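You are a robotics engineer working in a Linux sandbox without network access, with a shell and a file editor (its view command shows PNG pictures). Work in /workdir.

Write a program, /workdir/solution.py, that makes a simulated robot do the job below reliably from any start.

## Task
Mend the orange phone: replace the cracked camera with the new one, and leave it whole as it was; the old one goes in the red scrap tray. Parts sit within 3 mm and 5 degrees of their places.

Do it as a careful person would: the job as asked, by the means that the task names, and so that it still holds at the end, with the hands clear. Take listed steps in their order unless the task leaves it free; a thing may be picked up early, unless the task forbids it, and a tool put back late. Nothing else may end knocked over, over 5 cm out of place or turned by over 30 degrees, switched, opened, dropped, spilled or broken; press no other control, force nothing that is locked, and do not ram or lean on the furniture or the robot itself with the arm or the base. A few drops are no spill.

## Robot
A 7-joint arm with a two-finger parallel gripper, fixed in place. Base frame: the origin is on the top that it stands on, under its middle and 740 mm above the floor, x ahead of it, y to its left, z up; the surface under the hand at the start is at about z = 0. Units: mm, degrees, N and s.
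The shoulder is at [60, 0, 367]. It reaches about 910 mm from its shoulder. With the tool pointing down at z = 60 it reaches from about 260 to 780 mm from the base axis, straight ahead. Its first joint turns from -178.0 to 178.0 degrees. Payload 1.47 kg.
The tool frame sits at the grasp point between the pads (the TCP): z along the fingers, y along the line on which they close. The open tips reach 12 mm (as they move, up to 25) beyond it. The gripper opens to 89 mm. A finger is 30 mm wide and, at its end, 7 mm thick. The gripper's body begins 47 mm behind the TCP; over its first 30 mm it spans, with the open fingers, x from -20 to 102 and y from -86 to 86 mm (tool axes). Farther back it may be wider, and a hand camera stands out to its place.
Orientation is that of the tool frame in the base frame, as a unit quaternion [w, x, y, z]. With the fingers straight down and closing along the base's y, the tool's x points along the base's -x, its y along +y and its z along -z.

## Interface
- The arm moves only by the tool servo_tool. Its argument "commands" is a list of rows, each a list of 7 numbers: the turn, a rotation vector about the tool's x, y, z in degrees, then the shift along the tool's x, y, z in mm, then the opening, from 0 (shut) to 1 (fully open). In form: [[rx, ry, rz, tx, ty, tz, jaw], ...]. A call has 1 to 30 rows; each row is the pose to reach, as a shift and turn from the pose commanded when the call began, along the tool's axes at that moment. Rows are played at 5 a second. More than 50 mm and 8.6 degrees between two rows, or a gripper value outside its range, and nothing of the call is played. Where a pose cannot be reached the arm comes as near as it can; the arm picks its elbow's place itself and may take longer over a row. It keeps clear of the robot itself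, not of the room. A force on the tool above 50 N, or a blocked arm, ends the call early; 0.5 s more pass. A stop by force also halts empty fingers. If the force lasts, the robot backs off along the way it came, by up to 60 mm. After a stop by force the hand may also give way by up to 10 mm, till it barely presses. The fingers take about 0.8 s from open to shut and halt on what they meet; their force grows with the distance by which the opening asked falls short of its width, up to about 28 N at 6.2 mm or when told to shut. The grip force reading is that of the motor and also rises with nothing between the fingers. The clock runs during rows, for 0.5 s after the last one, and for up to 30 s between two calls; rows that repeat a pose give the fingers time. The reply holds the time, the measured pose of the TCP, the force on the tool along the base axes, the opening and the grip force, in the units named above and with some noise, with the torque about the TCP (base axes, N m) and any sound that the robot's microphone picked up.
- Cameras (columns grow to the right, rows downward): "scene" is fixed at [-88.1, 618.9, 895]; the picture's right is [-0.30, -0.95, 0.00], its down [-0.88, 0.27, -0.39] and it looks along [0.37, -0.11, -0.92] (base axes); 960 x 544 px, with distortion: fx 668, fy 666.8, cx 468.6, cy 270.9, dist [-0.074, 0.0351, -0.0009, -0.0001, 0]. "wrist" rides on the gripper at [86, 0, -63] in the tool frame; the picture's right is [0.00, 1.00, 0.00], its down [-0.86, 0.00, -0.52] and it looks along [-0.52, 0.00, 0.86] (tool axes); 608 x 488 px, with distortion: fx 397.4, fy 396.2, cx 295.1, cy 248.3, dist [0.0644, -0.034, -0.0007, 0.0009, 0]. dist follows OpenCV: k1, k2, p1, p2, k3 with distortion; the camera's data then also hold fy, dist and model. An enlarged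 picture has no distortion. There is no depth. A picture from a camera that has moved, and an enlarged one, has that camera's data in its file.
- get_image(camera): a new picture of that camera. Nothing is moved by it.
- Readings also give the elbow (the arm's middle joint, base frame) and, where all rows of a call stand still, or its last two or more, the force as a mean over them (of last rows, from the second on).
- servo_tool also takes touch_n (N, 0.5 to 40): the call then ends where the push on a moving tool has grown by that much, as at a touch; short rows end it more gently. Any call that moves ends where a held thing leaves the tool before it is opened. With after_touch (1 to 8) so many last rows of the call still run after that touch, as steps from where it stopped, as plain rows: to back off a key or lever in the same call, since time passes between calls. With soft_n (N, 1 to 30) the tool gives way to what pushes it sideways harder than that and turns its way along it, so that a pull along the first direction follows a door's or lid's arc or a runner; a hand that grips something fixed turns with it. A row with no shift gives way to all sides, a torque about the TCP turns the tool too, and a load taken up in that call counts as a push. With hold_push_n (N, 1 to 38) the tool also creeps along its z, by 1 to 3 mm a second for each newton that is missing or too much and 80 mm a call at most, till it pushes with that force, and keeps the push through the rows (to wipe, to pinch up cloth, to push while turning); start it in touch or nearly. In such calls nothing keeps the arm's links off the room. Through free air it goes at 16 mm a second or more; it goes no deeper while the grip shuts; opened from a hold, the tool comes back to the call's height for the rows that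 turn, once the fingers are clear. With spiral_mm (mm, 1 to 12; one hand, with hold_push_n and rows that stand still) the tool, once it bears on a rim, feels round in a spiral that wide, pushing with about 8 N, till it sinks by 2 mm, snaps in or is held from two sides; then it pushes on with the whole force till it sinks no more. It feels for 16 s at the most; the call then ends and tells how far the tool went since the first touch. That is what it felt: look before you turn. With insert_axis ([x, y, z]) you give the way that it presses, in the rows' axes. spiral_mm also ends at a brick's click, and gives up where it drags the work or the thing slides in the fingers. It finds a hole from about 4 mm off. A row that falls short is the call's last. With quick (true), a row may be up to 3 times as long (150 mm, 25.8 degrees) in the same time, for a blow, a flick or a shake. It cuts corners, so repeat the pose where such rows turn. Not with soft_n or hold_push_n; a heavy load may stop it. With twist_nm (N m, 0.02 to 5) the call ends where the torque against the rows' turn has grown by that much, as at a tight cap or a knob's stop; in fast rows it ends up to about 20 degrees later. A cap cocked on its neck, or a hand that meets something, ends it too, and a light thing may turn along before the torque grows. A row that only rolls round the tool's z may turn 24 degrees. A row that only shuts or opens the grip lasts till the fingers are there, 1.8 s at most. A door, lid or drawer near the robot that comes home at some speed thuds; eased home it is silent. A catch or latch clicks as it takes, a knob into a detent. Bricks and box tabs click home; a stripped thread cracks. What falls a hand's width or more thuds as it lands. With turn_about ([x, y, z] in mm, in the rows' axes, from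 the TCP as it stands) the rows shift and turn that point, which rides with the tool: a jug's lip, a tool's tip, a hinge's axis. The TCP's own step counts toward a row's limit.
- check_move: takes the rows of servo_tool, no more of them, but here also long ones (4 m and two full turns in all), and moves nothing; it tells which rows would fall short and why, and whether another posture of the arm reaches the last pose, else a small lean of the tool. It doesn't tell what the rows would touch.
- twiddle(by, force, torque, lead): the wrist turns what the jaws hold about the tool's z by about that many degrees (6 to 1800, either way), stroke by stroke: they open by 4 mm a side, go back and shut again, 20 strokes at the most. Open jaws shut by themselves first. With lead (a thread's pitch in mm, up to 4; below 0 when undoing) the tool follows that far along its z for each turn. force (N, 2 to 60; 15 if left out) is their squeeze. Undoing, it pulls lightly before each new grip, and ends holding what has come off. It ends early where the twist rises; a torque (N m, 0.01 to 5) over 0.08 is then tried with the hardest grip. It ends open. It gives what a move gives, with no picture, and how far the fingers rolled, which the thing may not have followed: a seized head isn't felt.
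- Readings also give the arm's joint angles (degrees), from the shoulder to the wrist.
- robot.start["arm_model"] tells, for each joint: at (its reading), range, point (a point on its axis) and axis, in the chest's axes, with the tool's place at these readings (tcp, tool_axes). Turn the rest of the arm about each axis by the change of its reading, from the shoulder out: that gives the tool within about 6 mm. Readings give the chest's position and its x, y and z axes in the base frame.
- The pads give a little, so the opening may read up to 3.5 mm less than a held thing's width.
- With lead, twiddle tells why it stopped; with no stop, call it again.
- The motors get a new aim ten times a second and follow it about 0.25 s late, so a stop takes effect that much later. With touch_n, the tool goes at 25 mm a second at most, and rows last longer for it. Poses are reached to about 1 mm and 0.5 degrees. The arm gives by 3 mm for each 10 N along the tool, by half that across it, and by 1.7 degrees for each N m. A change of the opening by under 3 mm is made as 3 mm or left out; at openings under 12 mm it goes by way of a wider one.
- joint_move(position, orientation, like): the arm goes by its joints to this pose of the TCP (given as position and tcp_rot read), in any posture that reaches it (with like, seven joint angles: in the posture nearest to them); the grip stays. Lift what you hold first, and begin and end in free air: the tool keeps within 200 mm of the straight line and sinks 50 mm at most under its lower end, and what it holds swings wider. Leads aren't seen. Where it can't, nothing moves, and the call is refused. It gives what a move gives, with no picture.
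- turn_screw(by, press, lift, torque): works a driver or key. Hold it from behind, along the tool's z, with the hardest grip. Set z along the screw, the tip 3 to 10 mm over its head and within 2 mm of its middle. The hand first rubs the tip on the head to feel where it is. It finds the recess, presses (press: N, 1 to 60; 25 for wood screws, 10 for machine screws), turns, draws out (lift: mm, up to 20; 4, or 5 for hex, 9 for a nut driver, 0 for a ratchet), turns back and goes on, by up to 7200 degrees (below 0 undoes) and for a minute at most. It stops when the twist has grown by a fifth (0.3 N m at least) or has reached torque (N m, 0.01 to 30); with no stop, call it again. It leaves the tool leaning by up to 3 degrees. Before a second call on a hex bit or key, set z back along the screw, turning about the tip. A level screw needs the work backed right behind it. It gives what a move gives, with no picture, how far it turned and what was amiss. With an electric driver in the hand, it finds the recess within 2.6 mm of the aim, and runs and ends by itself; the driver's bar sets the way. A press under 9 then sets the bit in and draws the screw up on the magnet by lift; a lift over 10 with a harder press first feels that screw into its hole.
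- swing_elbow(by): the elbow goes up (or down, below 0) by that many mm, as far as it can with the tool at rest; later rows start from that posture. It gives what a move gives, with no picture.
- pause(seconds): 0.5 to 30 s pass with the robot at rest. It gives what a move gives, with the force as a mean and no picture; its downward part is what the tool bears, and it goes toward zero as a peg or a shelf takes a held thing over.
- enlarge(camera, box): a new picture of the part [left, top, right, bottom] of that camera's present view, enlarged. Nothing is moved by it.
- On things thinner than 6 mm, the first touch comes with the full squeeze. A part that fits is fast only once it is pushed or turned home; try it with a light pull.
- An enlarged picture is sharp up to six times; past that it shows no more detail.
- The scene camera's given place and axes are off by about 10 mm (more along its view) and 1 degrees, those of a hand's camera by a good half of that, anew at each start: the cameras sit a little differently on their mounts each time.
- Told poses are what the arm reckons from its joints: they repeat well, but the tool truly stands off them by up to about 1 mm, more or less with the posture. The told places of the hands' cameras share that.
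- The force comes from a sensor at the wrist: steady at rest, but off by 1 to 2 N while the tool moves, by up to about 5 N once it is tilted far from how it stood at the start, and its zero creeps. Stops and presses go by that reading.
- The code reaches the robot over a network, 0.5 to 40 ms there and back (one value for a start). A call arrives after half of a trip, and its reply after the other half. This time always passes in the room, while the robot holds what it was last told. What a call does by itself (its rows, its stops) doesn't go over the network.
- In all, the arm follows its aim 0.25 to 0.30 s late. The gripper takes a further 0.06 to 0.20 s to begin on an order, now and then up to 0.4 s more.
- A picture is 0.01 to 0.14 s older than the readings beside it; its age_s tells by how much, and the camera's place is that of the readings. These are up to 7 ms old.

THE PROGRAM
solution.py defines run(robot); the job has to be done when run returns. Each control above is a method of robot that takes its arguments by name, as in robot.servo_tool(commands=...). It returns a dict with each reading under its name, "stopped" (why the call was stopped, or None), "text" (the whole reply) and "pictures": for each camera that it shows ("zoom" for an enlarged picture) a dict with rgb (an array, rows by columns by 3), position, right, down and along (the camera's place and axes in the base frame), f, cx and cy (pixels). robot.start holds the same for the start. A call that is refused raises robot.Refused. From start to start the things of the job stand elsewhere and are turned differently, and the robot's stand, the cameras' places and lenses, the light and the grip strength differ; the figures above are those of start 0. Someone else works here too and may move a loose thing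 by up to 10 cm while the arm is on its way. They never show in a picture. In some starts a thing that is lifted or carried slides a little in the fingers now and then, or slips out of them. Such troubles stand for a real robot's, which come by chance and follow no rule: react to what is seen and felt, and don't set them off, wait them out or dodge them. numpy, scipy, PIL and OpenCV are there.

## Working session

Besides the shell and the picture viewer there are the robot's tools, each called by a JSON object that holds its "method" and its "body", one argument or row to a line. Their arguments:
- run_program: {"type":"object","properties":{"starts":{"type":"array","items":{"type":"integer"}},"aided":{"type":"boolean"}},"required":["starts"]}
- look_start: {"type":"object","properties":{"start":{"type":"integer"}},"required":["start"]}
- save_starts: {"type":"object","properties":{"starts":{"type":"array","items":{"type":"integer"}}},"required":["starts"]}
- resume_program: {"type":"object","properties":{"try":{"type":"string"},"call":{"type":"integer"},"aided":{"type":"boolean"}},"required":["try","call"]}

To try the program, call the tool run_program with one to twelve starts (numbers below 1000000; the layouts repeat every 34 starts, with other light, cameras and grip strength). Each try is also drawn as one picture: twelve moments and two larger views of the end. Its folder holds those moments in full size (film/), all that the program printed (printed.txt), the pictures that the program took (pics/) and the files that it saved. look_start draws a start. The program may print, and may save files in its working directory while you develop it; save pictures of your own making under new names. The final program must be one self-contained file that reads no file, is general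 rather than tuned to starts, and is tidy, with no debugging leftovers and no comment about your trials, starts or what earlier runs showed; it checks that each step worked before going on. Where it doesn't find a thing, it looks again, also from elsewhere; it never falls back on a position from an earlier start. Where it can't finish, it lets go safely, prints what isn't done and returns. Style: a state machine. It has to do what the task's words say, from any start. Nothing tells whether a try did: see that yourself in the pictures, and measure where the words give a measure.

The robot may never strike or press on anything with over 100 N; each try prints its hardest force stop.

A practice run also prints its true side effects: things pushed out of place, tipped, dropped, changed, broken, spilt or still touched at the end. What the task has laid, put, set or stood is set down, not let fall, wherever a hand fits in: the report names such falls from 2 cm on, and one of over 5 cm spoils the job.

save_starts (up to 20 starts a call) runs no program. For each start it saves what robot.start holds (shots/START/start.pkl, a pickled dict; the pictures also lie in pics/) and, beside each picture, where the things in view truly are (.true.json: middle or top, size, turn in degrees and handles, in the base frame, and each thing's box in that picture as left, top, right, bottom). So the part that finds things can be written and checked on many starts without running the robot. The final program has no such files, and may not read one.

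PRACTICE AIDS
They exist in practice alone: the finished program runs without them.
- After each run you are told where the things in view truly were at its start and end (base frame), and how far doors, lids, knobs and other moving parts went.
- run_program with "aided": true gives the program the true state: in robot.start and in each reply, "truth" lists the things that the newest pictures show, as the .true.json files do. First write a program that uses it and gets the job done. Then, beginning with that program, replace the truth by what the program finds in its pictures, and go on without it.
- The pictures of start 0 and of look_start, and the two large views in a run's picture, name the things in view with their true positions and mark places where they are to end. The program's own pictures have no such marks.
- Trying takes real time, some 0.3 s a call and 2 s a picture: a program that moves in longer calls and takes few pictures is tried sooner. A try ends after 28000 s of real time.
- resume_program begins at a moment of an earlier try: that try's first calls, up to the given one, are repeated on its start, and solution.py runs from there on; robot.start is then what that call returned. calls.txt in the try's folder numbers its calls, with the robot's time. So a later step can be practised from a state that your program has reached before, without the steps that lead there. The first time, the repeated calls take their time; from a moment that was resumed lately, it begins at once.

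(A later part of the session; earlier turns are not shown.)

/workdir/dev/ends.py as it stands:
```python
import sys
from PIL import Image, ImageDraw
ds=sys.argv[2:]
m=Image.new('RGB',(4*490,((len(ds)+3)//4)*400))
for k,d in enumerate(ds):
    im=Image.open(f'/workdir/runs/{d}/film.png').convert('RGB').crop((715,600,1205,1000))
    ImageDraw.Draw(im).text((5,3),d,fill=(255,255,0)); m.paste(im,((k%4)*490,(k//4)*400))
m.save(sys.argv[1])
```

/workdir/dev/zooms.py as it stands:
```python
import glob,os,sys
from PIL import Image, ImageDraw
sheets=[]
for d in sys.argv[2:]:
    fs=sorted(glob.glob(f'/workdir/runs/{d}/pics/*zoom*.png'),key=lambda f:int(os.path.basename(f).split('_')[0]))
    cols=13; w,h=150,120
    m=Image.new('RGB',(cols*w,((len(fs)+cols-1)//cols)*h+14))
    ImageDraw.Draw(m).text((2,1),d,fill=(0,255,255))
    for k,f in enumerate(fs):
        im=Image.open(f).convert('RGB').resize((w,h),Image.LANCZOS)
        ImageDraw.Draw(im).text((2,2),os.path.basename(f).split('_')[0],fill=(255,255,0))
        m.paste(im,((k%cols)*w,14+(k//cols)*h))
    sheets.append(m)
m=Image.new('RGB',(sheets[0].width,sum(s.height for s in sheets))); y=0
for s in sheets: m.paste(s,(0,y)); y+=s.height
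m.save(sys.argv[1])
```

View /tmp/ends.png

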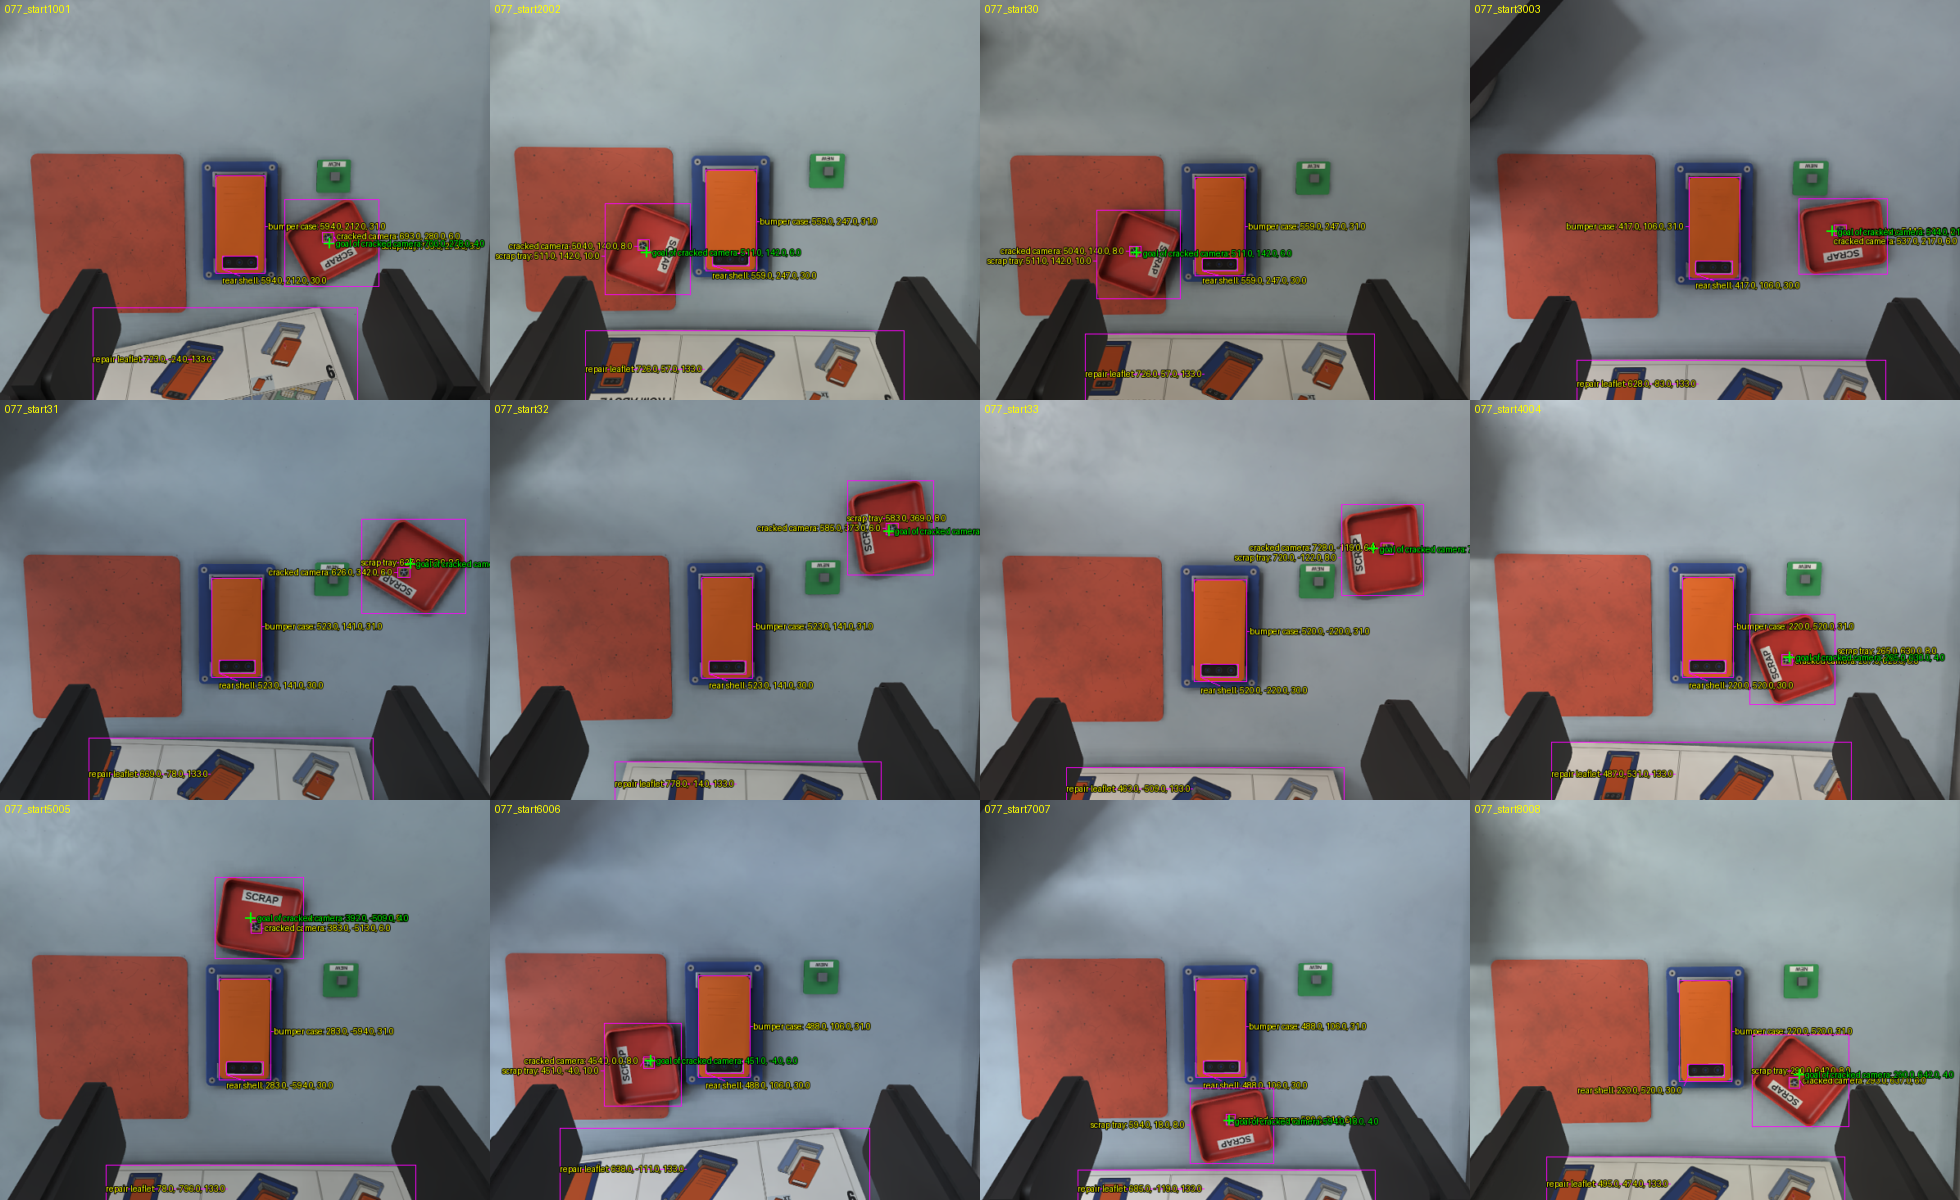

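{"method": "run_program", "body": {
  "starts": [10200,20401,30602,40804,51006,61208,71409,81610,91812,102014,112216,122419]
}}

```text
start 10200: the program ran to its end; ended at 704 s after 536 calls; force stops 0; side effects: none; picture: runs/078_start10200/film.png
truly, at the start (base frame, mm): rear shell middle [220.0, 520.0, 30.0], turned -90.0 degrees; new camera middle [312.0, 568.0, 2.0], turned 46.0 degrees; bumper case middle [220.0, 520.0, 31.0], turned -90.0 degrees; red scrap tray top [275.0, 665.0, 4.0], turned -90.0 degrees; contact plate middle [317.0, 120.0, 19.0], turned -88.0 degrees; round cell middle [237.0, 130.0, 35.0], turned -40.0 degrees; round cell middle [237.0, 88.0, 35.0], turned 60.0 degrees; round cell middle [237.0, 46.0, 35.0], turned 160.0 degrees; charger board middle [317.0, 5.0, 19.0], turned -92.0 degrees; round cell middle [185.0, 130.0, 35.0], turned -90.0 degrees; round cell middle [185.0, 88.0, 35.0], turned 10.0 degrees; round cell middle [237.0, 4.0, 35.0], turned -100.0 degrees; power bank leaflet middle [519.0, -95.0, 133.0], turned -90.0 degrees; round cell middle [185.0, 46.0, 35.0], turned 110.0 degrees; round cell middle [185.0, 4.0, 35.0], turned -150.0 degrees; repair leaflet middle [481.0, 493.0, 133.0], turned -79.0 degrees
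truly, at the end (base frame, mm): rear shell middle [220.0, 520.0, 30.0], turned -90.0 degrees; bumper case middle [220.0, 520.0, 31.0], turned -90.0 degrees; cracked camera middle [264.0, 664.0, 6.0], turned -90.0 degrees; red scrap tray top [275.0, 665.0, 4.0], turned -90.0 degrees; scrap tray middle [275.0, 665.0, 8.0], turned -90.0 degrees; repair leaflet middle [481.0, 493.0, 133.0], turned -79.0 degrees

start 20401: the program ran to its end; ended at 647 s after 497 calls; force stops 0; side effects: none; picture: runs/078_start20401/film.png
truly, at the start (base frame, mm): opened chassis middle [520.0, -220.0, 23.0], turned -180.0 degrees; rear shell middle [520.0, -220.0, 30.0], turned -180.0 degrees; new camera middle [495.0, -96.0, 2.0], turned 107.0 degrees; bumper case middle [520.0, -220.0, 31.0], turned -180.0 degrees; red scrap tray top [626.0, -317.0, 4.0], turned -126.0 degrees; repair leaflet middle [453.0, -519.0, 133.0], turned 180.0 degrees; scrap tray middle [626.0, -317.0, 8.0], turned -126.0 degrees; round cell middle [130.0, -237.0, 35.0], turned -130.0 degrees; contact plate middle [120.0, -317.0, 19.0], turned -178.0 degrees; round cell middle [130.0, -185.0, 35.0], turned 180.0 degrees; round cell middle [88.0, -237.0, 35.0], turned -30.0 degrees
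truly, at the end (base frame, mm): rear shell middle [520.0, -220.0, 30.0], turned 180.0 degrees; bumper case middle [520.0, -220.0, 31.0], turned 180.0 degrees; cracked camera middle [622.0, -313.0, 6.0], turned -180.0 degrees; red scrap tray top [626.0, -317.0, 4.0], turned -126.0 degrees; scrap tray middle [626.0, -317.0, 8.0], turned -126.0 degrees; repair leaflet middle [453.0, -519.0, 133.0], turned 180.0 degrees

start 30602: the program ran to its end; ended at 633 s after 501 calls; force stops 0; side effects: none; picture: runs/078_start30602/film.png
truly, at the start (base frame, mm): opened chassis middle [488.0, 106.0, 23.0], turned -135.0 degrees; rear shell middle [488.0, 106.0, 30.0], turned -135.0 degrees; new camera middle [438.0, 228.0, 2.0], turned -2.0 degrees; bumper case middle [488.0, 106.0, 31.0], turned -135.0 degrees; red scrap tray top [629.0, 170.0, 4.0], turned -135.0 degrees; scrap tray middle [629.0, 170.0, 8.0], turned -135.0 degrees
truly, at the end (base frame, mm): rear shell middle [488.0, 106.0, 30.0], turned -135.0 degrees; bumper case middle [488.0, 106.0, 31.0], turned -135.0 degrees; cracked camera middle [624.0, 173.0, 6.0], turned -135.0 degrees; red scrap tray top [629.0, 170.0, 4.0], turned -135.0 degrees; scrap tray middle [629.0, 170.0, 8.0], turned -135.0 degrees; repair leaflet middle [719.0, -24.0, 133.0], turned -135.0 degrees

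start 40804: the program ran to its end; ended at 672 s after 535 calls; force stops 0; side effects: none; picture: runs/078_start40804/film.png
truly, at the start (base frame, mm): opened chassis middle [520.0, -220.0, 23.0], turned -180.0 degrees; rear shell middle [520.0, -220.0, 30.0], turned -180.0 degrees; new camera middle [542.0, -55.0, 2.0], turned -163.0 degrees; bumper case middle [520.0, -220.0, 31.0], turned -180.0 degrees; red scrap tray top [638.0, -73.0, 4.0], turned -86.0 degrees; scrap tray middle [638.0, -73.0, 8.0], turned -86.0 degrees
truly, at the end (base frame, mm): rear shell middle [520.0, -220.0, 30.0], turned 180.0 degrees; bumper case middle [520.0, -220.0, 31.0], turned 180.0 degrees; cracked camera middle [630.0, -75.0, 6.0], turned 180.0 degrees; red scrap tray top [638.0, -73.0, 4.0], turned -86.0 degrees; scrap tray middle [638.0, -73.0, 8.0], turned -86.0 degrees; repair leaflet middle [579.0, -487.0, 133.0], turned -180.0 degrees

start 51006: the program ran to its end; ended at 639 s after 499 calls; force stops 0; side effects: none; picture: runs/078_start51006/film.png
truly, at the start (base frame, mm): rear shell middle [520.0, -220.0, 30.0], turned -180.0 degrees; new camera middle [631.0, -77.0, 2.0], turned -33.0 degrees; bumper case middle [520.0, -220.0, 31.0], turned -180.0 degrees; red scrap tray top [666.0, -249.0, 4.0], turned 163.0 degrees; scrap tray middle [666.0, -249.0, 8.0], turned 163.0 degrees; repair leaflet middle [522.0, -484.0, 133.0], turned -179.0 degrees
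truly, at the end (base frame, mm): rear shell middle [520.0, -220.0, 30.0], turned -180.0 degrees; bumper case middle [520.0, -220.0, 31.0], turned -180.0 degrees; cracked camera middle [663.0, -257.0, 6.0], turned 180.0 degrees; red scrap tray top [666.0, -249.0, 4.0], turned 163.0 degrees; scrap tray middle [666.0, -249.0, 8.0], turned 163.0 degrees; repair leaflet middle [522.0, -484.0, 133.0], turned -179.0 degrees

start 61208: the program ran to its end; ended at 644 s after 494 calls; force stops 0; side effects: none; picture: runs/078_start61208/film.png
truly, at the start (base frame, mm): opened chassis middle [559.0, 177.0, 23.0], turned -135.0 degrees; rear shell middle [559.0, 177.0, 30.0], turned -135.0 degrees; new camera middle [513.0, 311.0, 2.0], turned -56.0 degrees; bumper case middle [559.0, 177.0, 31.0], turned -135.0 degrees; red scrap tray top [465.0, 114.0, 6.0], turned 144.0 degrees; repair leaflet middle [687.0, -36.0, 133.0], turned -129.0 degrees; scrap tray middle [465.0, 114.0, 10.0], turned 144.0 degrees; round cell middle [295.0, -111.0, 35.0], turned -85.0 degrees; round cell middle [258.0, -74.0, 35.0], turned -135.0 degrees; contact plate middle [344.0, -175.0, 19.0], turned -133.0 degrees; round cell middle [265.0, -141.0, 35.0], turned 15.0 degrees; round cell middle [228.0, -104.0, 35.0], turned -35.0 degrees; round cell middle [235.0, -170.0, 35.0], turned 115.0 degrees; round cell middle [199.0, -134.0, 35.0], turned 65.0 degrees
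truly, at the end (base frame, mm): rear shell middle [559.0, 177.0, 30.0], turned -135.0 degrees; bumper case middle [559.0, 177.0, 31.0], turned -135.0 degrees; cracked camera middle [471.0, 122.0, 8.0], turned -135.0 degrees; red scrap tray top [465.0, 114.0, 6.0], turned 144.0 degrees; scrap tray middle [465.0, 114.0, 10.0], turned 144.0 degrees; repair leaflet middle [687.0, -36.0, 133.0], turned -129.0 degrees

start 71409: the program ran to its end; ended at 722 s after 554 calls; force stops 0; side effects: none; picture: runs/078_start71409/film.png
truly, at the start (base frame, mm): opened chassis middle [594.0, 212.0, 23.0], turned -135.0 degrees; rear shell middle [594.0, 212.0, 30.0], turned -135.0 degrees; new camera middle [541.0, 386.0, 2.0], turned -170.0 degrees; bumper case middle [594.0, 212.0, 31.0], turned -135.0 degrees; red scrap tray top [479.0, 163.0, 6.0], turned 178.0 degrees; scrap tray middle [479.0, 163.0, 10.0], turned 178.0 degrees; round cell middle [330.0, -76.0, 35.0], turned -85.0 degrees; round cell middle [293.0, -39.0, 35.0], turned -135.0 degrees; round cell middle [300.0, -105.0, 35.0], turned 15.0 degrees; contact plate middle [380.0, -139.0, 19.0], turned -133.0 degrees; round cell middle [264.0, -69.0, 35.0], turned -35.0 degrees; round cell middle [271.0, -135.0, 35.0], turned 115.0 degrees; round cell middle [234.0, -98.0, 35.0], turned 65.0 degrees; repair leaflet middle [795.0, 81.0, 133.0], turned -127.0 degrees; round cell middle [241.0, -165.0, 35.0], turned -145.0 degrees; round cell middle [204.0, -128.0, 35.0], turned 165.0 degrees
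truly, at the end (base frame, mm): rear shell middle [594.0, 212.0, 30.0], turned -135.0 degrees; bumper case middle [594.0, 212.0, 31.0], turned -135.0 degrees; cracked camera middle [478.0, 157.0, 8.0], turned -135.0 degrees; red scrap tray top [479.0, 163.0, 6.0], turned 178.0 degrees; scrap tray middle [479.0, 163.0, 10.0], turned 178.0 degrees; repair leaflet middle [795.0, 81.0, 133.0], turned -127.0 degrees

start 81610: the program ran to its end; ended at 652 s after 513 calls; force stops 0; side effects: none; picture: runs/078_start81610/film.png
truly, at the start (base frame, mm): opened chassis middle [559.0, 177.0, 23.0], turned -135.0 degrees; rear shell middle [559.0, 177.0, 30.0], turned -135.0 degrees; new camera middle [456.0, 242.0, 2.0], turned -83.0 degrees; bumper case middle [559.0, 177.0, 31.0], turned -135.0 degrees; red scrap tray top [666.0, 211.0, 4.0], turned -135.0 degrees; round cell middle [295.0, -111.0, 35.0], turned -85.0 degrees; contact plate middle [344.0, -175.0, 19.0], turned -133.0 degrees; scrap tray middle [666.0, 211.0, 8.0], turned -135.0 degrees
truly, at the end (base frame, mm): rear shell middle [559.0, 177.0, 30.0], turned -135.0 degrees; bumper case middle [559.0, 177.0, 31.0], turned -135.0 degrees; cracked camera middle [660.0, 215.0, 6.0], turned -135.0 degrees; red scrap tray top [667.0, 211.0, 4.0], turned -135.0 degrees; scrap tray middle [667.0, 211.0, 8.0], turned -135.0 degrees; repair leaflet middle [804.0, -2.0, 133.0], turned -135.0 degrees

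start 91812: the program ran to its end; ended at 634 s after 495 calls; force stops 0; side effects: none; picture: runs/078_start91812/film.png
truly, at the start (base frame, mm): opened chassis middle [594.0, 212.0, 23.0], turned -135.0 degrees; rear shell middle [594.0, 212.0, 30.0], turned -135.0 degrees; new camera middle [659.0, 271.0, 2.0], turned -11.0 degrees; bumper case middle [594.0, 212.0, 31.0], turned -135.0 degrees; red scrap tray top [702.0, 405.0, 4.0], turned -104.0 degrees; repair leaflet middle [731.0, -38.0, 133.0], turned -140.0 degrees; round cell middle [330.0, -76.0, 35.0], turned -85.0 degrees; round cell middle [293.0, -39.0, 35.0], turned -135.0 degrees; contact plate middle [380.0, -139.0, 19.0], turned -133.0 degrees; round cell middle [300.0, -105.0, 35.0], turned 15.0 degrees; round cell middle [264.0, -69.0, 35.0], turned -35.0 degrees; round cell middle [271.0, -135.0, 35.0], turned 115.0 degrees
truly, at the end (base frame, mm): rear shell middle [594.0, 212.0, 30.0], turned -135.0 degrees; bumper case middle [594.0, 212.0, 31.0], turned -135.0 degrees; cracked camera middle [690.0, 393.0, 6.0], turned -148.0 degrees; red scrap tray top [702.0, 405.0, 4.0], turned -104.0 degrees; repair leaflet middle [731.0, -38.0, 133.0], turned -140.0 degrees; scrap tray middle [702.0, 405.0, 8.0], turned -104.0 degrees

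start 102014: the program ran to its end; ended at 616 s after 495 calls; force stops 0; side effects: none; picture: runs/078_start102014/film.png
truly, at the start (base frame, mm): rear shell middle [453.0, 71.0, 30.0], turned -135.0 degrees; new camera middle [425.0, 176.0, 2.0], turned 52.0 degrees; bumper case middle [453.0, 71.0, 31.0], turned -135.0 degrees; red scrap tray top [594.0, 134.0, 4.0], turned -135.0 degrees; repair leaflet middle [571.0, -162.0, 133.0], turned -132.0 degrees; scrap tray middle [594.0, 134.0, 8.0], turned -135.0 degrees; round cell middle [189.0, -217.0, 35.0], turned -85.0 degrees; round cell middle [152.0, -180.0, 35.0], turned -135.0 degrees; contact plate middle [238.0, -281.0, 19.0], turned -133.0 degrees
truly, at the end (base frame, mm): rear shell middle [453.0, 71.0, 30.0], turned -135.0 degrees; bumper case middle [453.0, 71.0, 31.0], turned -135.0 degrees; cracked camera middle [585.0, 137.0, 6.0], turned -135.0 degrees; red scrap tray top [597.0, 132.0, 4.0], turned -135.0 degrees; repair leaflet middle [571.0, -162.0, 133.0], turned -132.0 degrees; scrap tray middle [597.0, 132.0, 8.0], turned -135.0 degrees

start 112216: the program ran to its end; ended at 635 s after 494 calls; force stops 0; side effects: none; picture: runs/078_start112216/film.png
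truly, at the start (base frame, mm): rear shell middle [523.0, 141.0, 30.0], turned -135.0 degrees; new camera middle [701.0, 209.0, 2.0], turned 119.0 degrees; bumper case middle [523.0, 141.0, 31.0], turned -135.0 degrees; red scrap tray top [443.0, 286.0, 4.0], turned -2.0 degrees; repair leaflet middle [655.0, -106.0, 133.0], turned -142.0 degrees; contact plate middle [309.0, -210.0, 19.0], turned -133.0 degrees; round cell middle [259.0, -146.0, 35.0], turned -85.0 degrees; round cell middle [230.0, -176.0, 35.0], turned 15.0 degrees; round cell middle [223.0, -110.0, 35.0], turned -135.0 degrees; round cell middle [200.0, -206.0, 35.0], turned 115.0 degrees; round cell middle [193.0, -139.0, 35.0], turned -35.0 degrees; charger board middle [228.0, -291.0, 19.0], turned -137.0 degrees; round cell middle [170.0, -236.0, 35.0], turned -145.0 degrees; round cell middle [163.0, -169.0, 35.0], turned 65.0 degrees; power bank leaflet middle [299.0, -505.0, 133.0], turned -135.0 degrees; round cell middle [134.0, -199.0, 35.0], turned 165.0 degrees
truly, at the end (base frame, mm): rear shell middle [523.0, 141.0, 30.0], turned -135.0 degrees; bumper case middle [523.0, 141.0, 31.0], turned -135.0 degrees; cracked camera middle [443.0, 280.0, 6.0], turned -135.0 degrees; red scrap tray top [444.0, 286.0, 4.0], turned -2.0 degrees; scrap tray middle [444.0, 286.0, 8.0], turned -2.0 degrees; repair leaflet middle [655.0, -106.0, 133.0], turned -142.0 degrees

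start 122419: the program ran to its end; ended at 698 s after 544 calls; force stops 0; side effects: none; picture: runs/078_start122419/film.png
truly, at the start (base frame, mm): opened chassis middle [594.0, 212.0, 23.0], turned -135.0 degrees; rear shell middle [594.0, 212.0, 30.0], turned -135.0 degrees; new camera middle [636.0, 379.0, 2.0], turned -136.0 degrees; bumper case middle [594.0, 212.0, 31.0], turned -135.0 degrees; red scrap tray top [460.0, 279.0, 4.0], turned -146.0 degrees; round cell middle [330.0, -76.0, 35.0], turned -85.0 degrees; round cell middle [293.0, -39.0, 35.0], turned -135.0 degrees; contact plate middle [380.0, -139.0, 19.0], turned -133.0 degrees; round cell middle [300.0, -105.0, 35.0], turned 15.0 degrees; round cell middle [264.0, -69.0, 35.0], turned -35.0 degrees; round cell middle [271.0, -135.0, 35.0], turned 115.0 degrees; round cell middle [234.0, -98.0, 35.0], turned 65.0 degrees; repair leaflet middle [776.0, 26.0, 133.0], turned -130.0 degrees; round cell middle [241.0, -165.0, 35.0], turned -145.0 degrees; scrap tray middle [460.0, 279.0, 8.0], turned -146.0 degrees; round cell middle [204.0, -128.0, 35.0], turned 165.0 degrees
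truly, at the end (base frame, mm): rear shell middle [594.0, 212.0, 30.0], turned -136.0 degrees; bumper case middle [594.0, 212.0, 31.0], turned -136.0 degrees; cracked camera middle [466.0, 272.0, 6.0], turned -135.0 degrees; red scrap tray top [461.0, 279.0, 4.0], turned -146.0 degrees; scrap tray middle [461.0, 279.0, 8.0], turned -146.0 degrees; repair leaflet middle [776.0, 26.0, 133.0], turned -130.0 degrees
```

```bash
cd /workdir && for d in $(ls runs | grep ^078_); do echo -n "$d: $(ls runs/$d/pics/*zoom*.png | wc -l) zooms; printed: "; cat runs/$d/printed.txt; echo; done; python3 dev/zooms.py /tmp/za.png 078_start{10200,40804,71409,122419}; python3 dev/ends.py /tmp/ends.png $(ls runs | grep ^078_); md5sum solution.py runs/078_start10200/solution.py
```

```text
078_start10200: 48 zooms; printed: 
078_start102014: 45 zooms; printed: 
078_start112216: 45 zooms; printed: 
078_start122419: 48 zooms; printed: 
078_start20401: 45 zooms; printed: 
078_start30602: 45 zooms; printed: 
078_start40804: 53 zooms; printed: 
078_start51006: 45 zooms; printed: 
078_start61208: 45 zooms; printed: 
078_start71409: 48 zooms; printed: 
078_start81610: 48 zooms; printed: 
078_start91812: 45 zooms; printed: 
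d41300585b2097f2a3af65cabef3c0cb  solution.py
d41300585b2097f2a3af65cabef3c0cb  runs/078_start10200/solution.py
```

View /tmp/za.png

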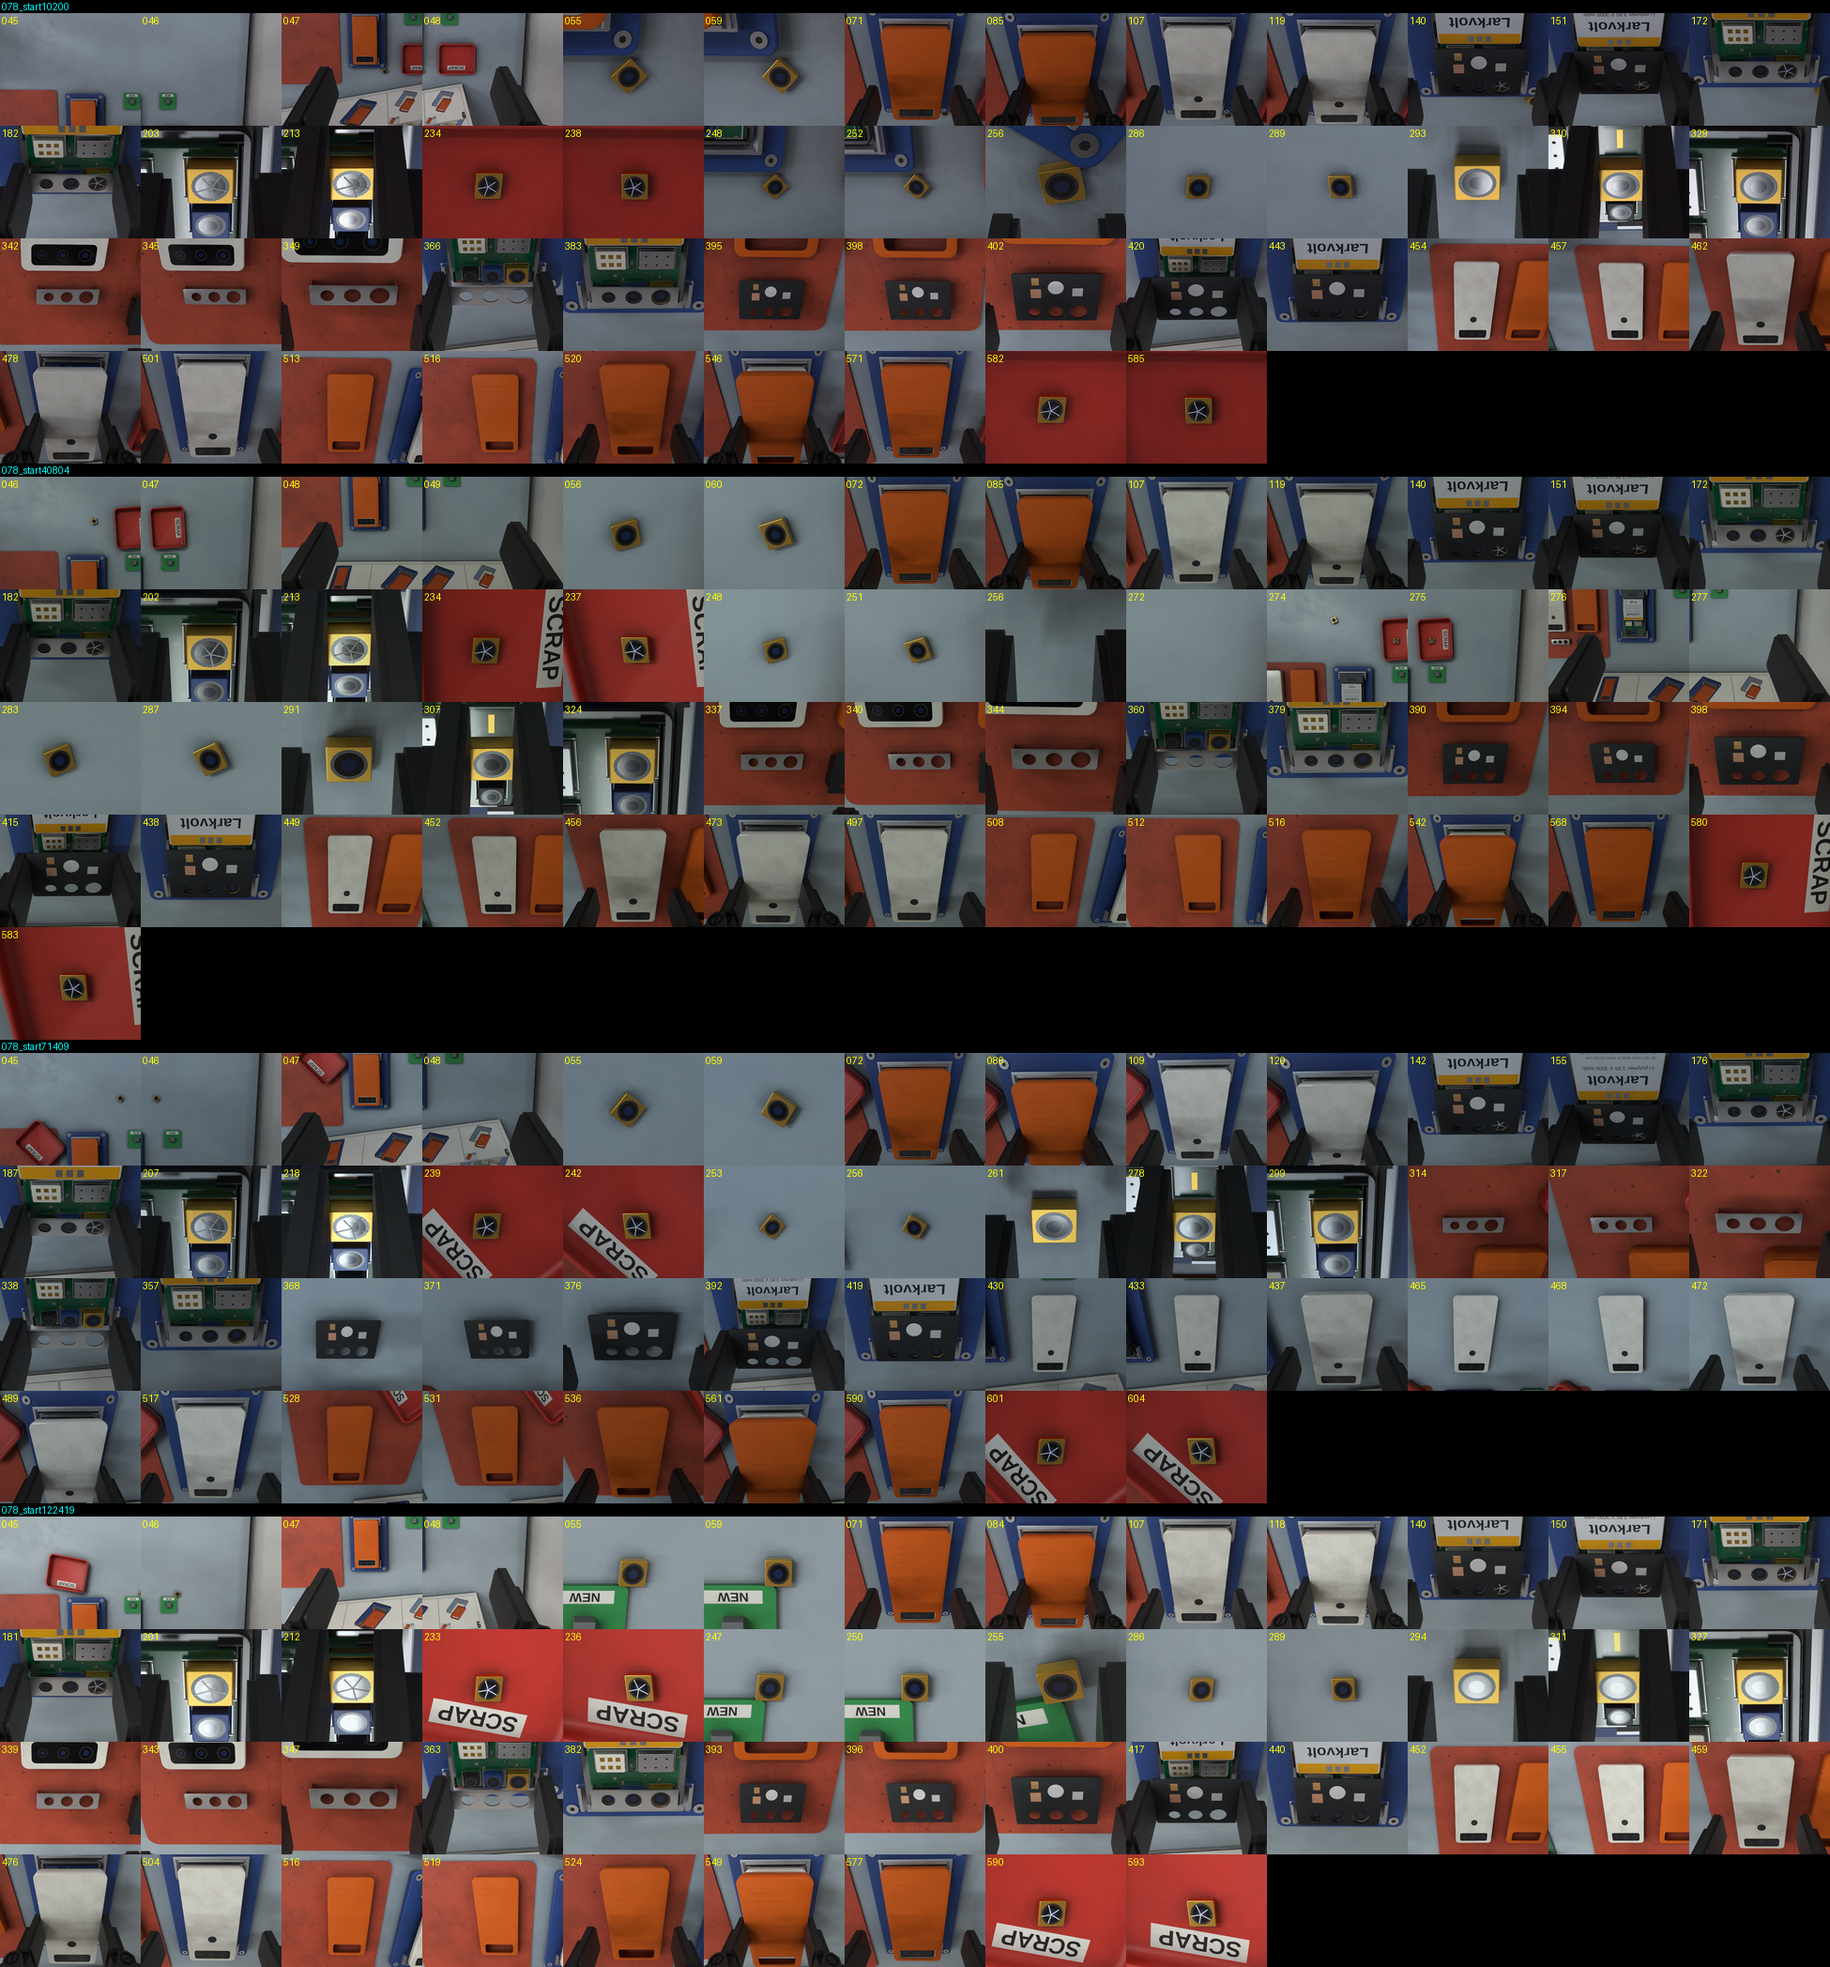

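```bash
cd /workdir && python3 - <<'E'
import glob,os
from PIL import Image, ImageDraw
ss=(20401,30602,51006,61208,91812,102014,112216)
m=Image.new('RGB',(7*270,len(ss)*216))
for r,s in enumerate(ss):
    fs=sorted(glob.glob(f'/workdir/runs/078_start{s}/pics/*zoom*.png'),key=lambda f:int(os.path.basename(f).split('_')[0]))
    for c,k in enumerate((22,26,27,32,37,42,44)):
        im=Image.open(fs[k]).convert('RGB').resize((270,216),Image.LANCZOS).point(lambda v:int(255*(v/255)**0.75))
        ImageDraw.Draw(im).text((2,2),str(s),fill=(255,255,0)); m.paste(im,(c*270,r*216))
m.save('/tmp/zb.png')
E
python3 dev/zooms.py /tmp/zc.png 078_start81610; python3 - <<'E'
from PIL import Image
a,b=Image.open('/tmp/zb.png'),Image.open('/tmp/zc.png')
m=Image.new('RGB',(max(a.width,b.width),a.height+b.height)); m.paste(a,(0,0)); m.paste(b,(0,a.height)); m.save('/tmp/zb.png')
E
```

```text
(no output)
```

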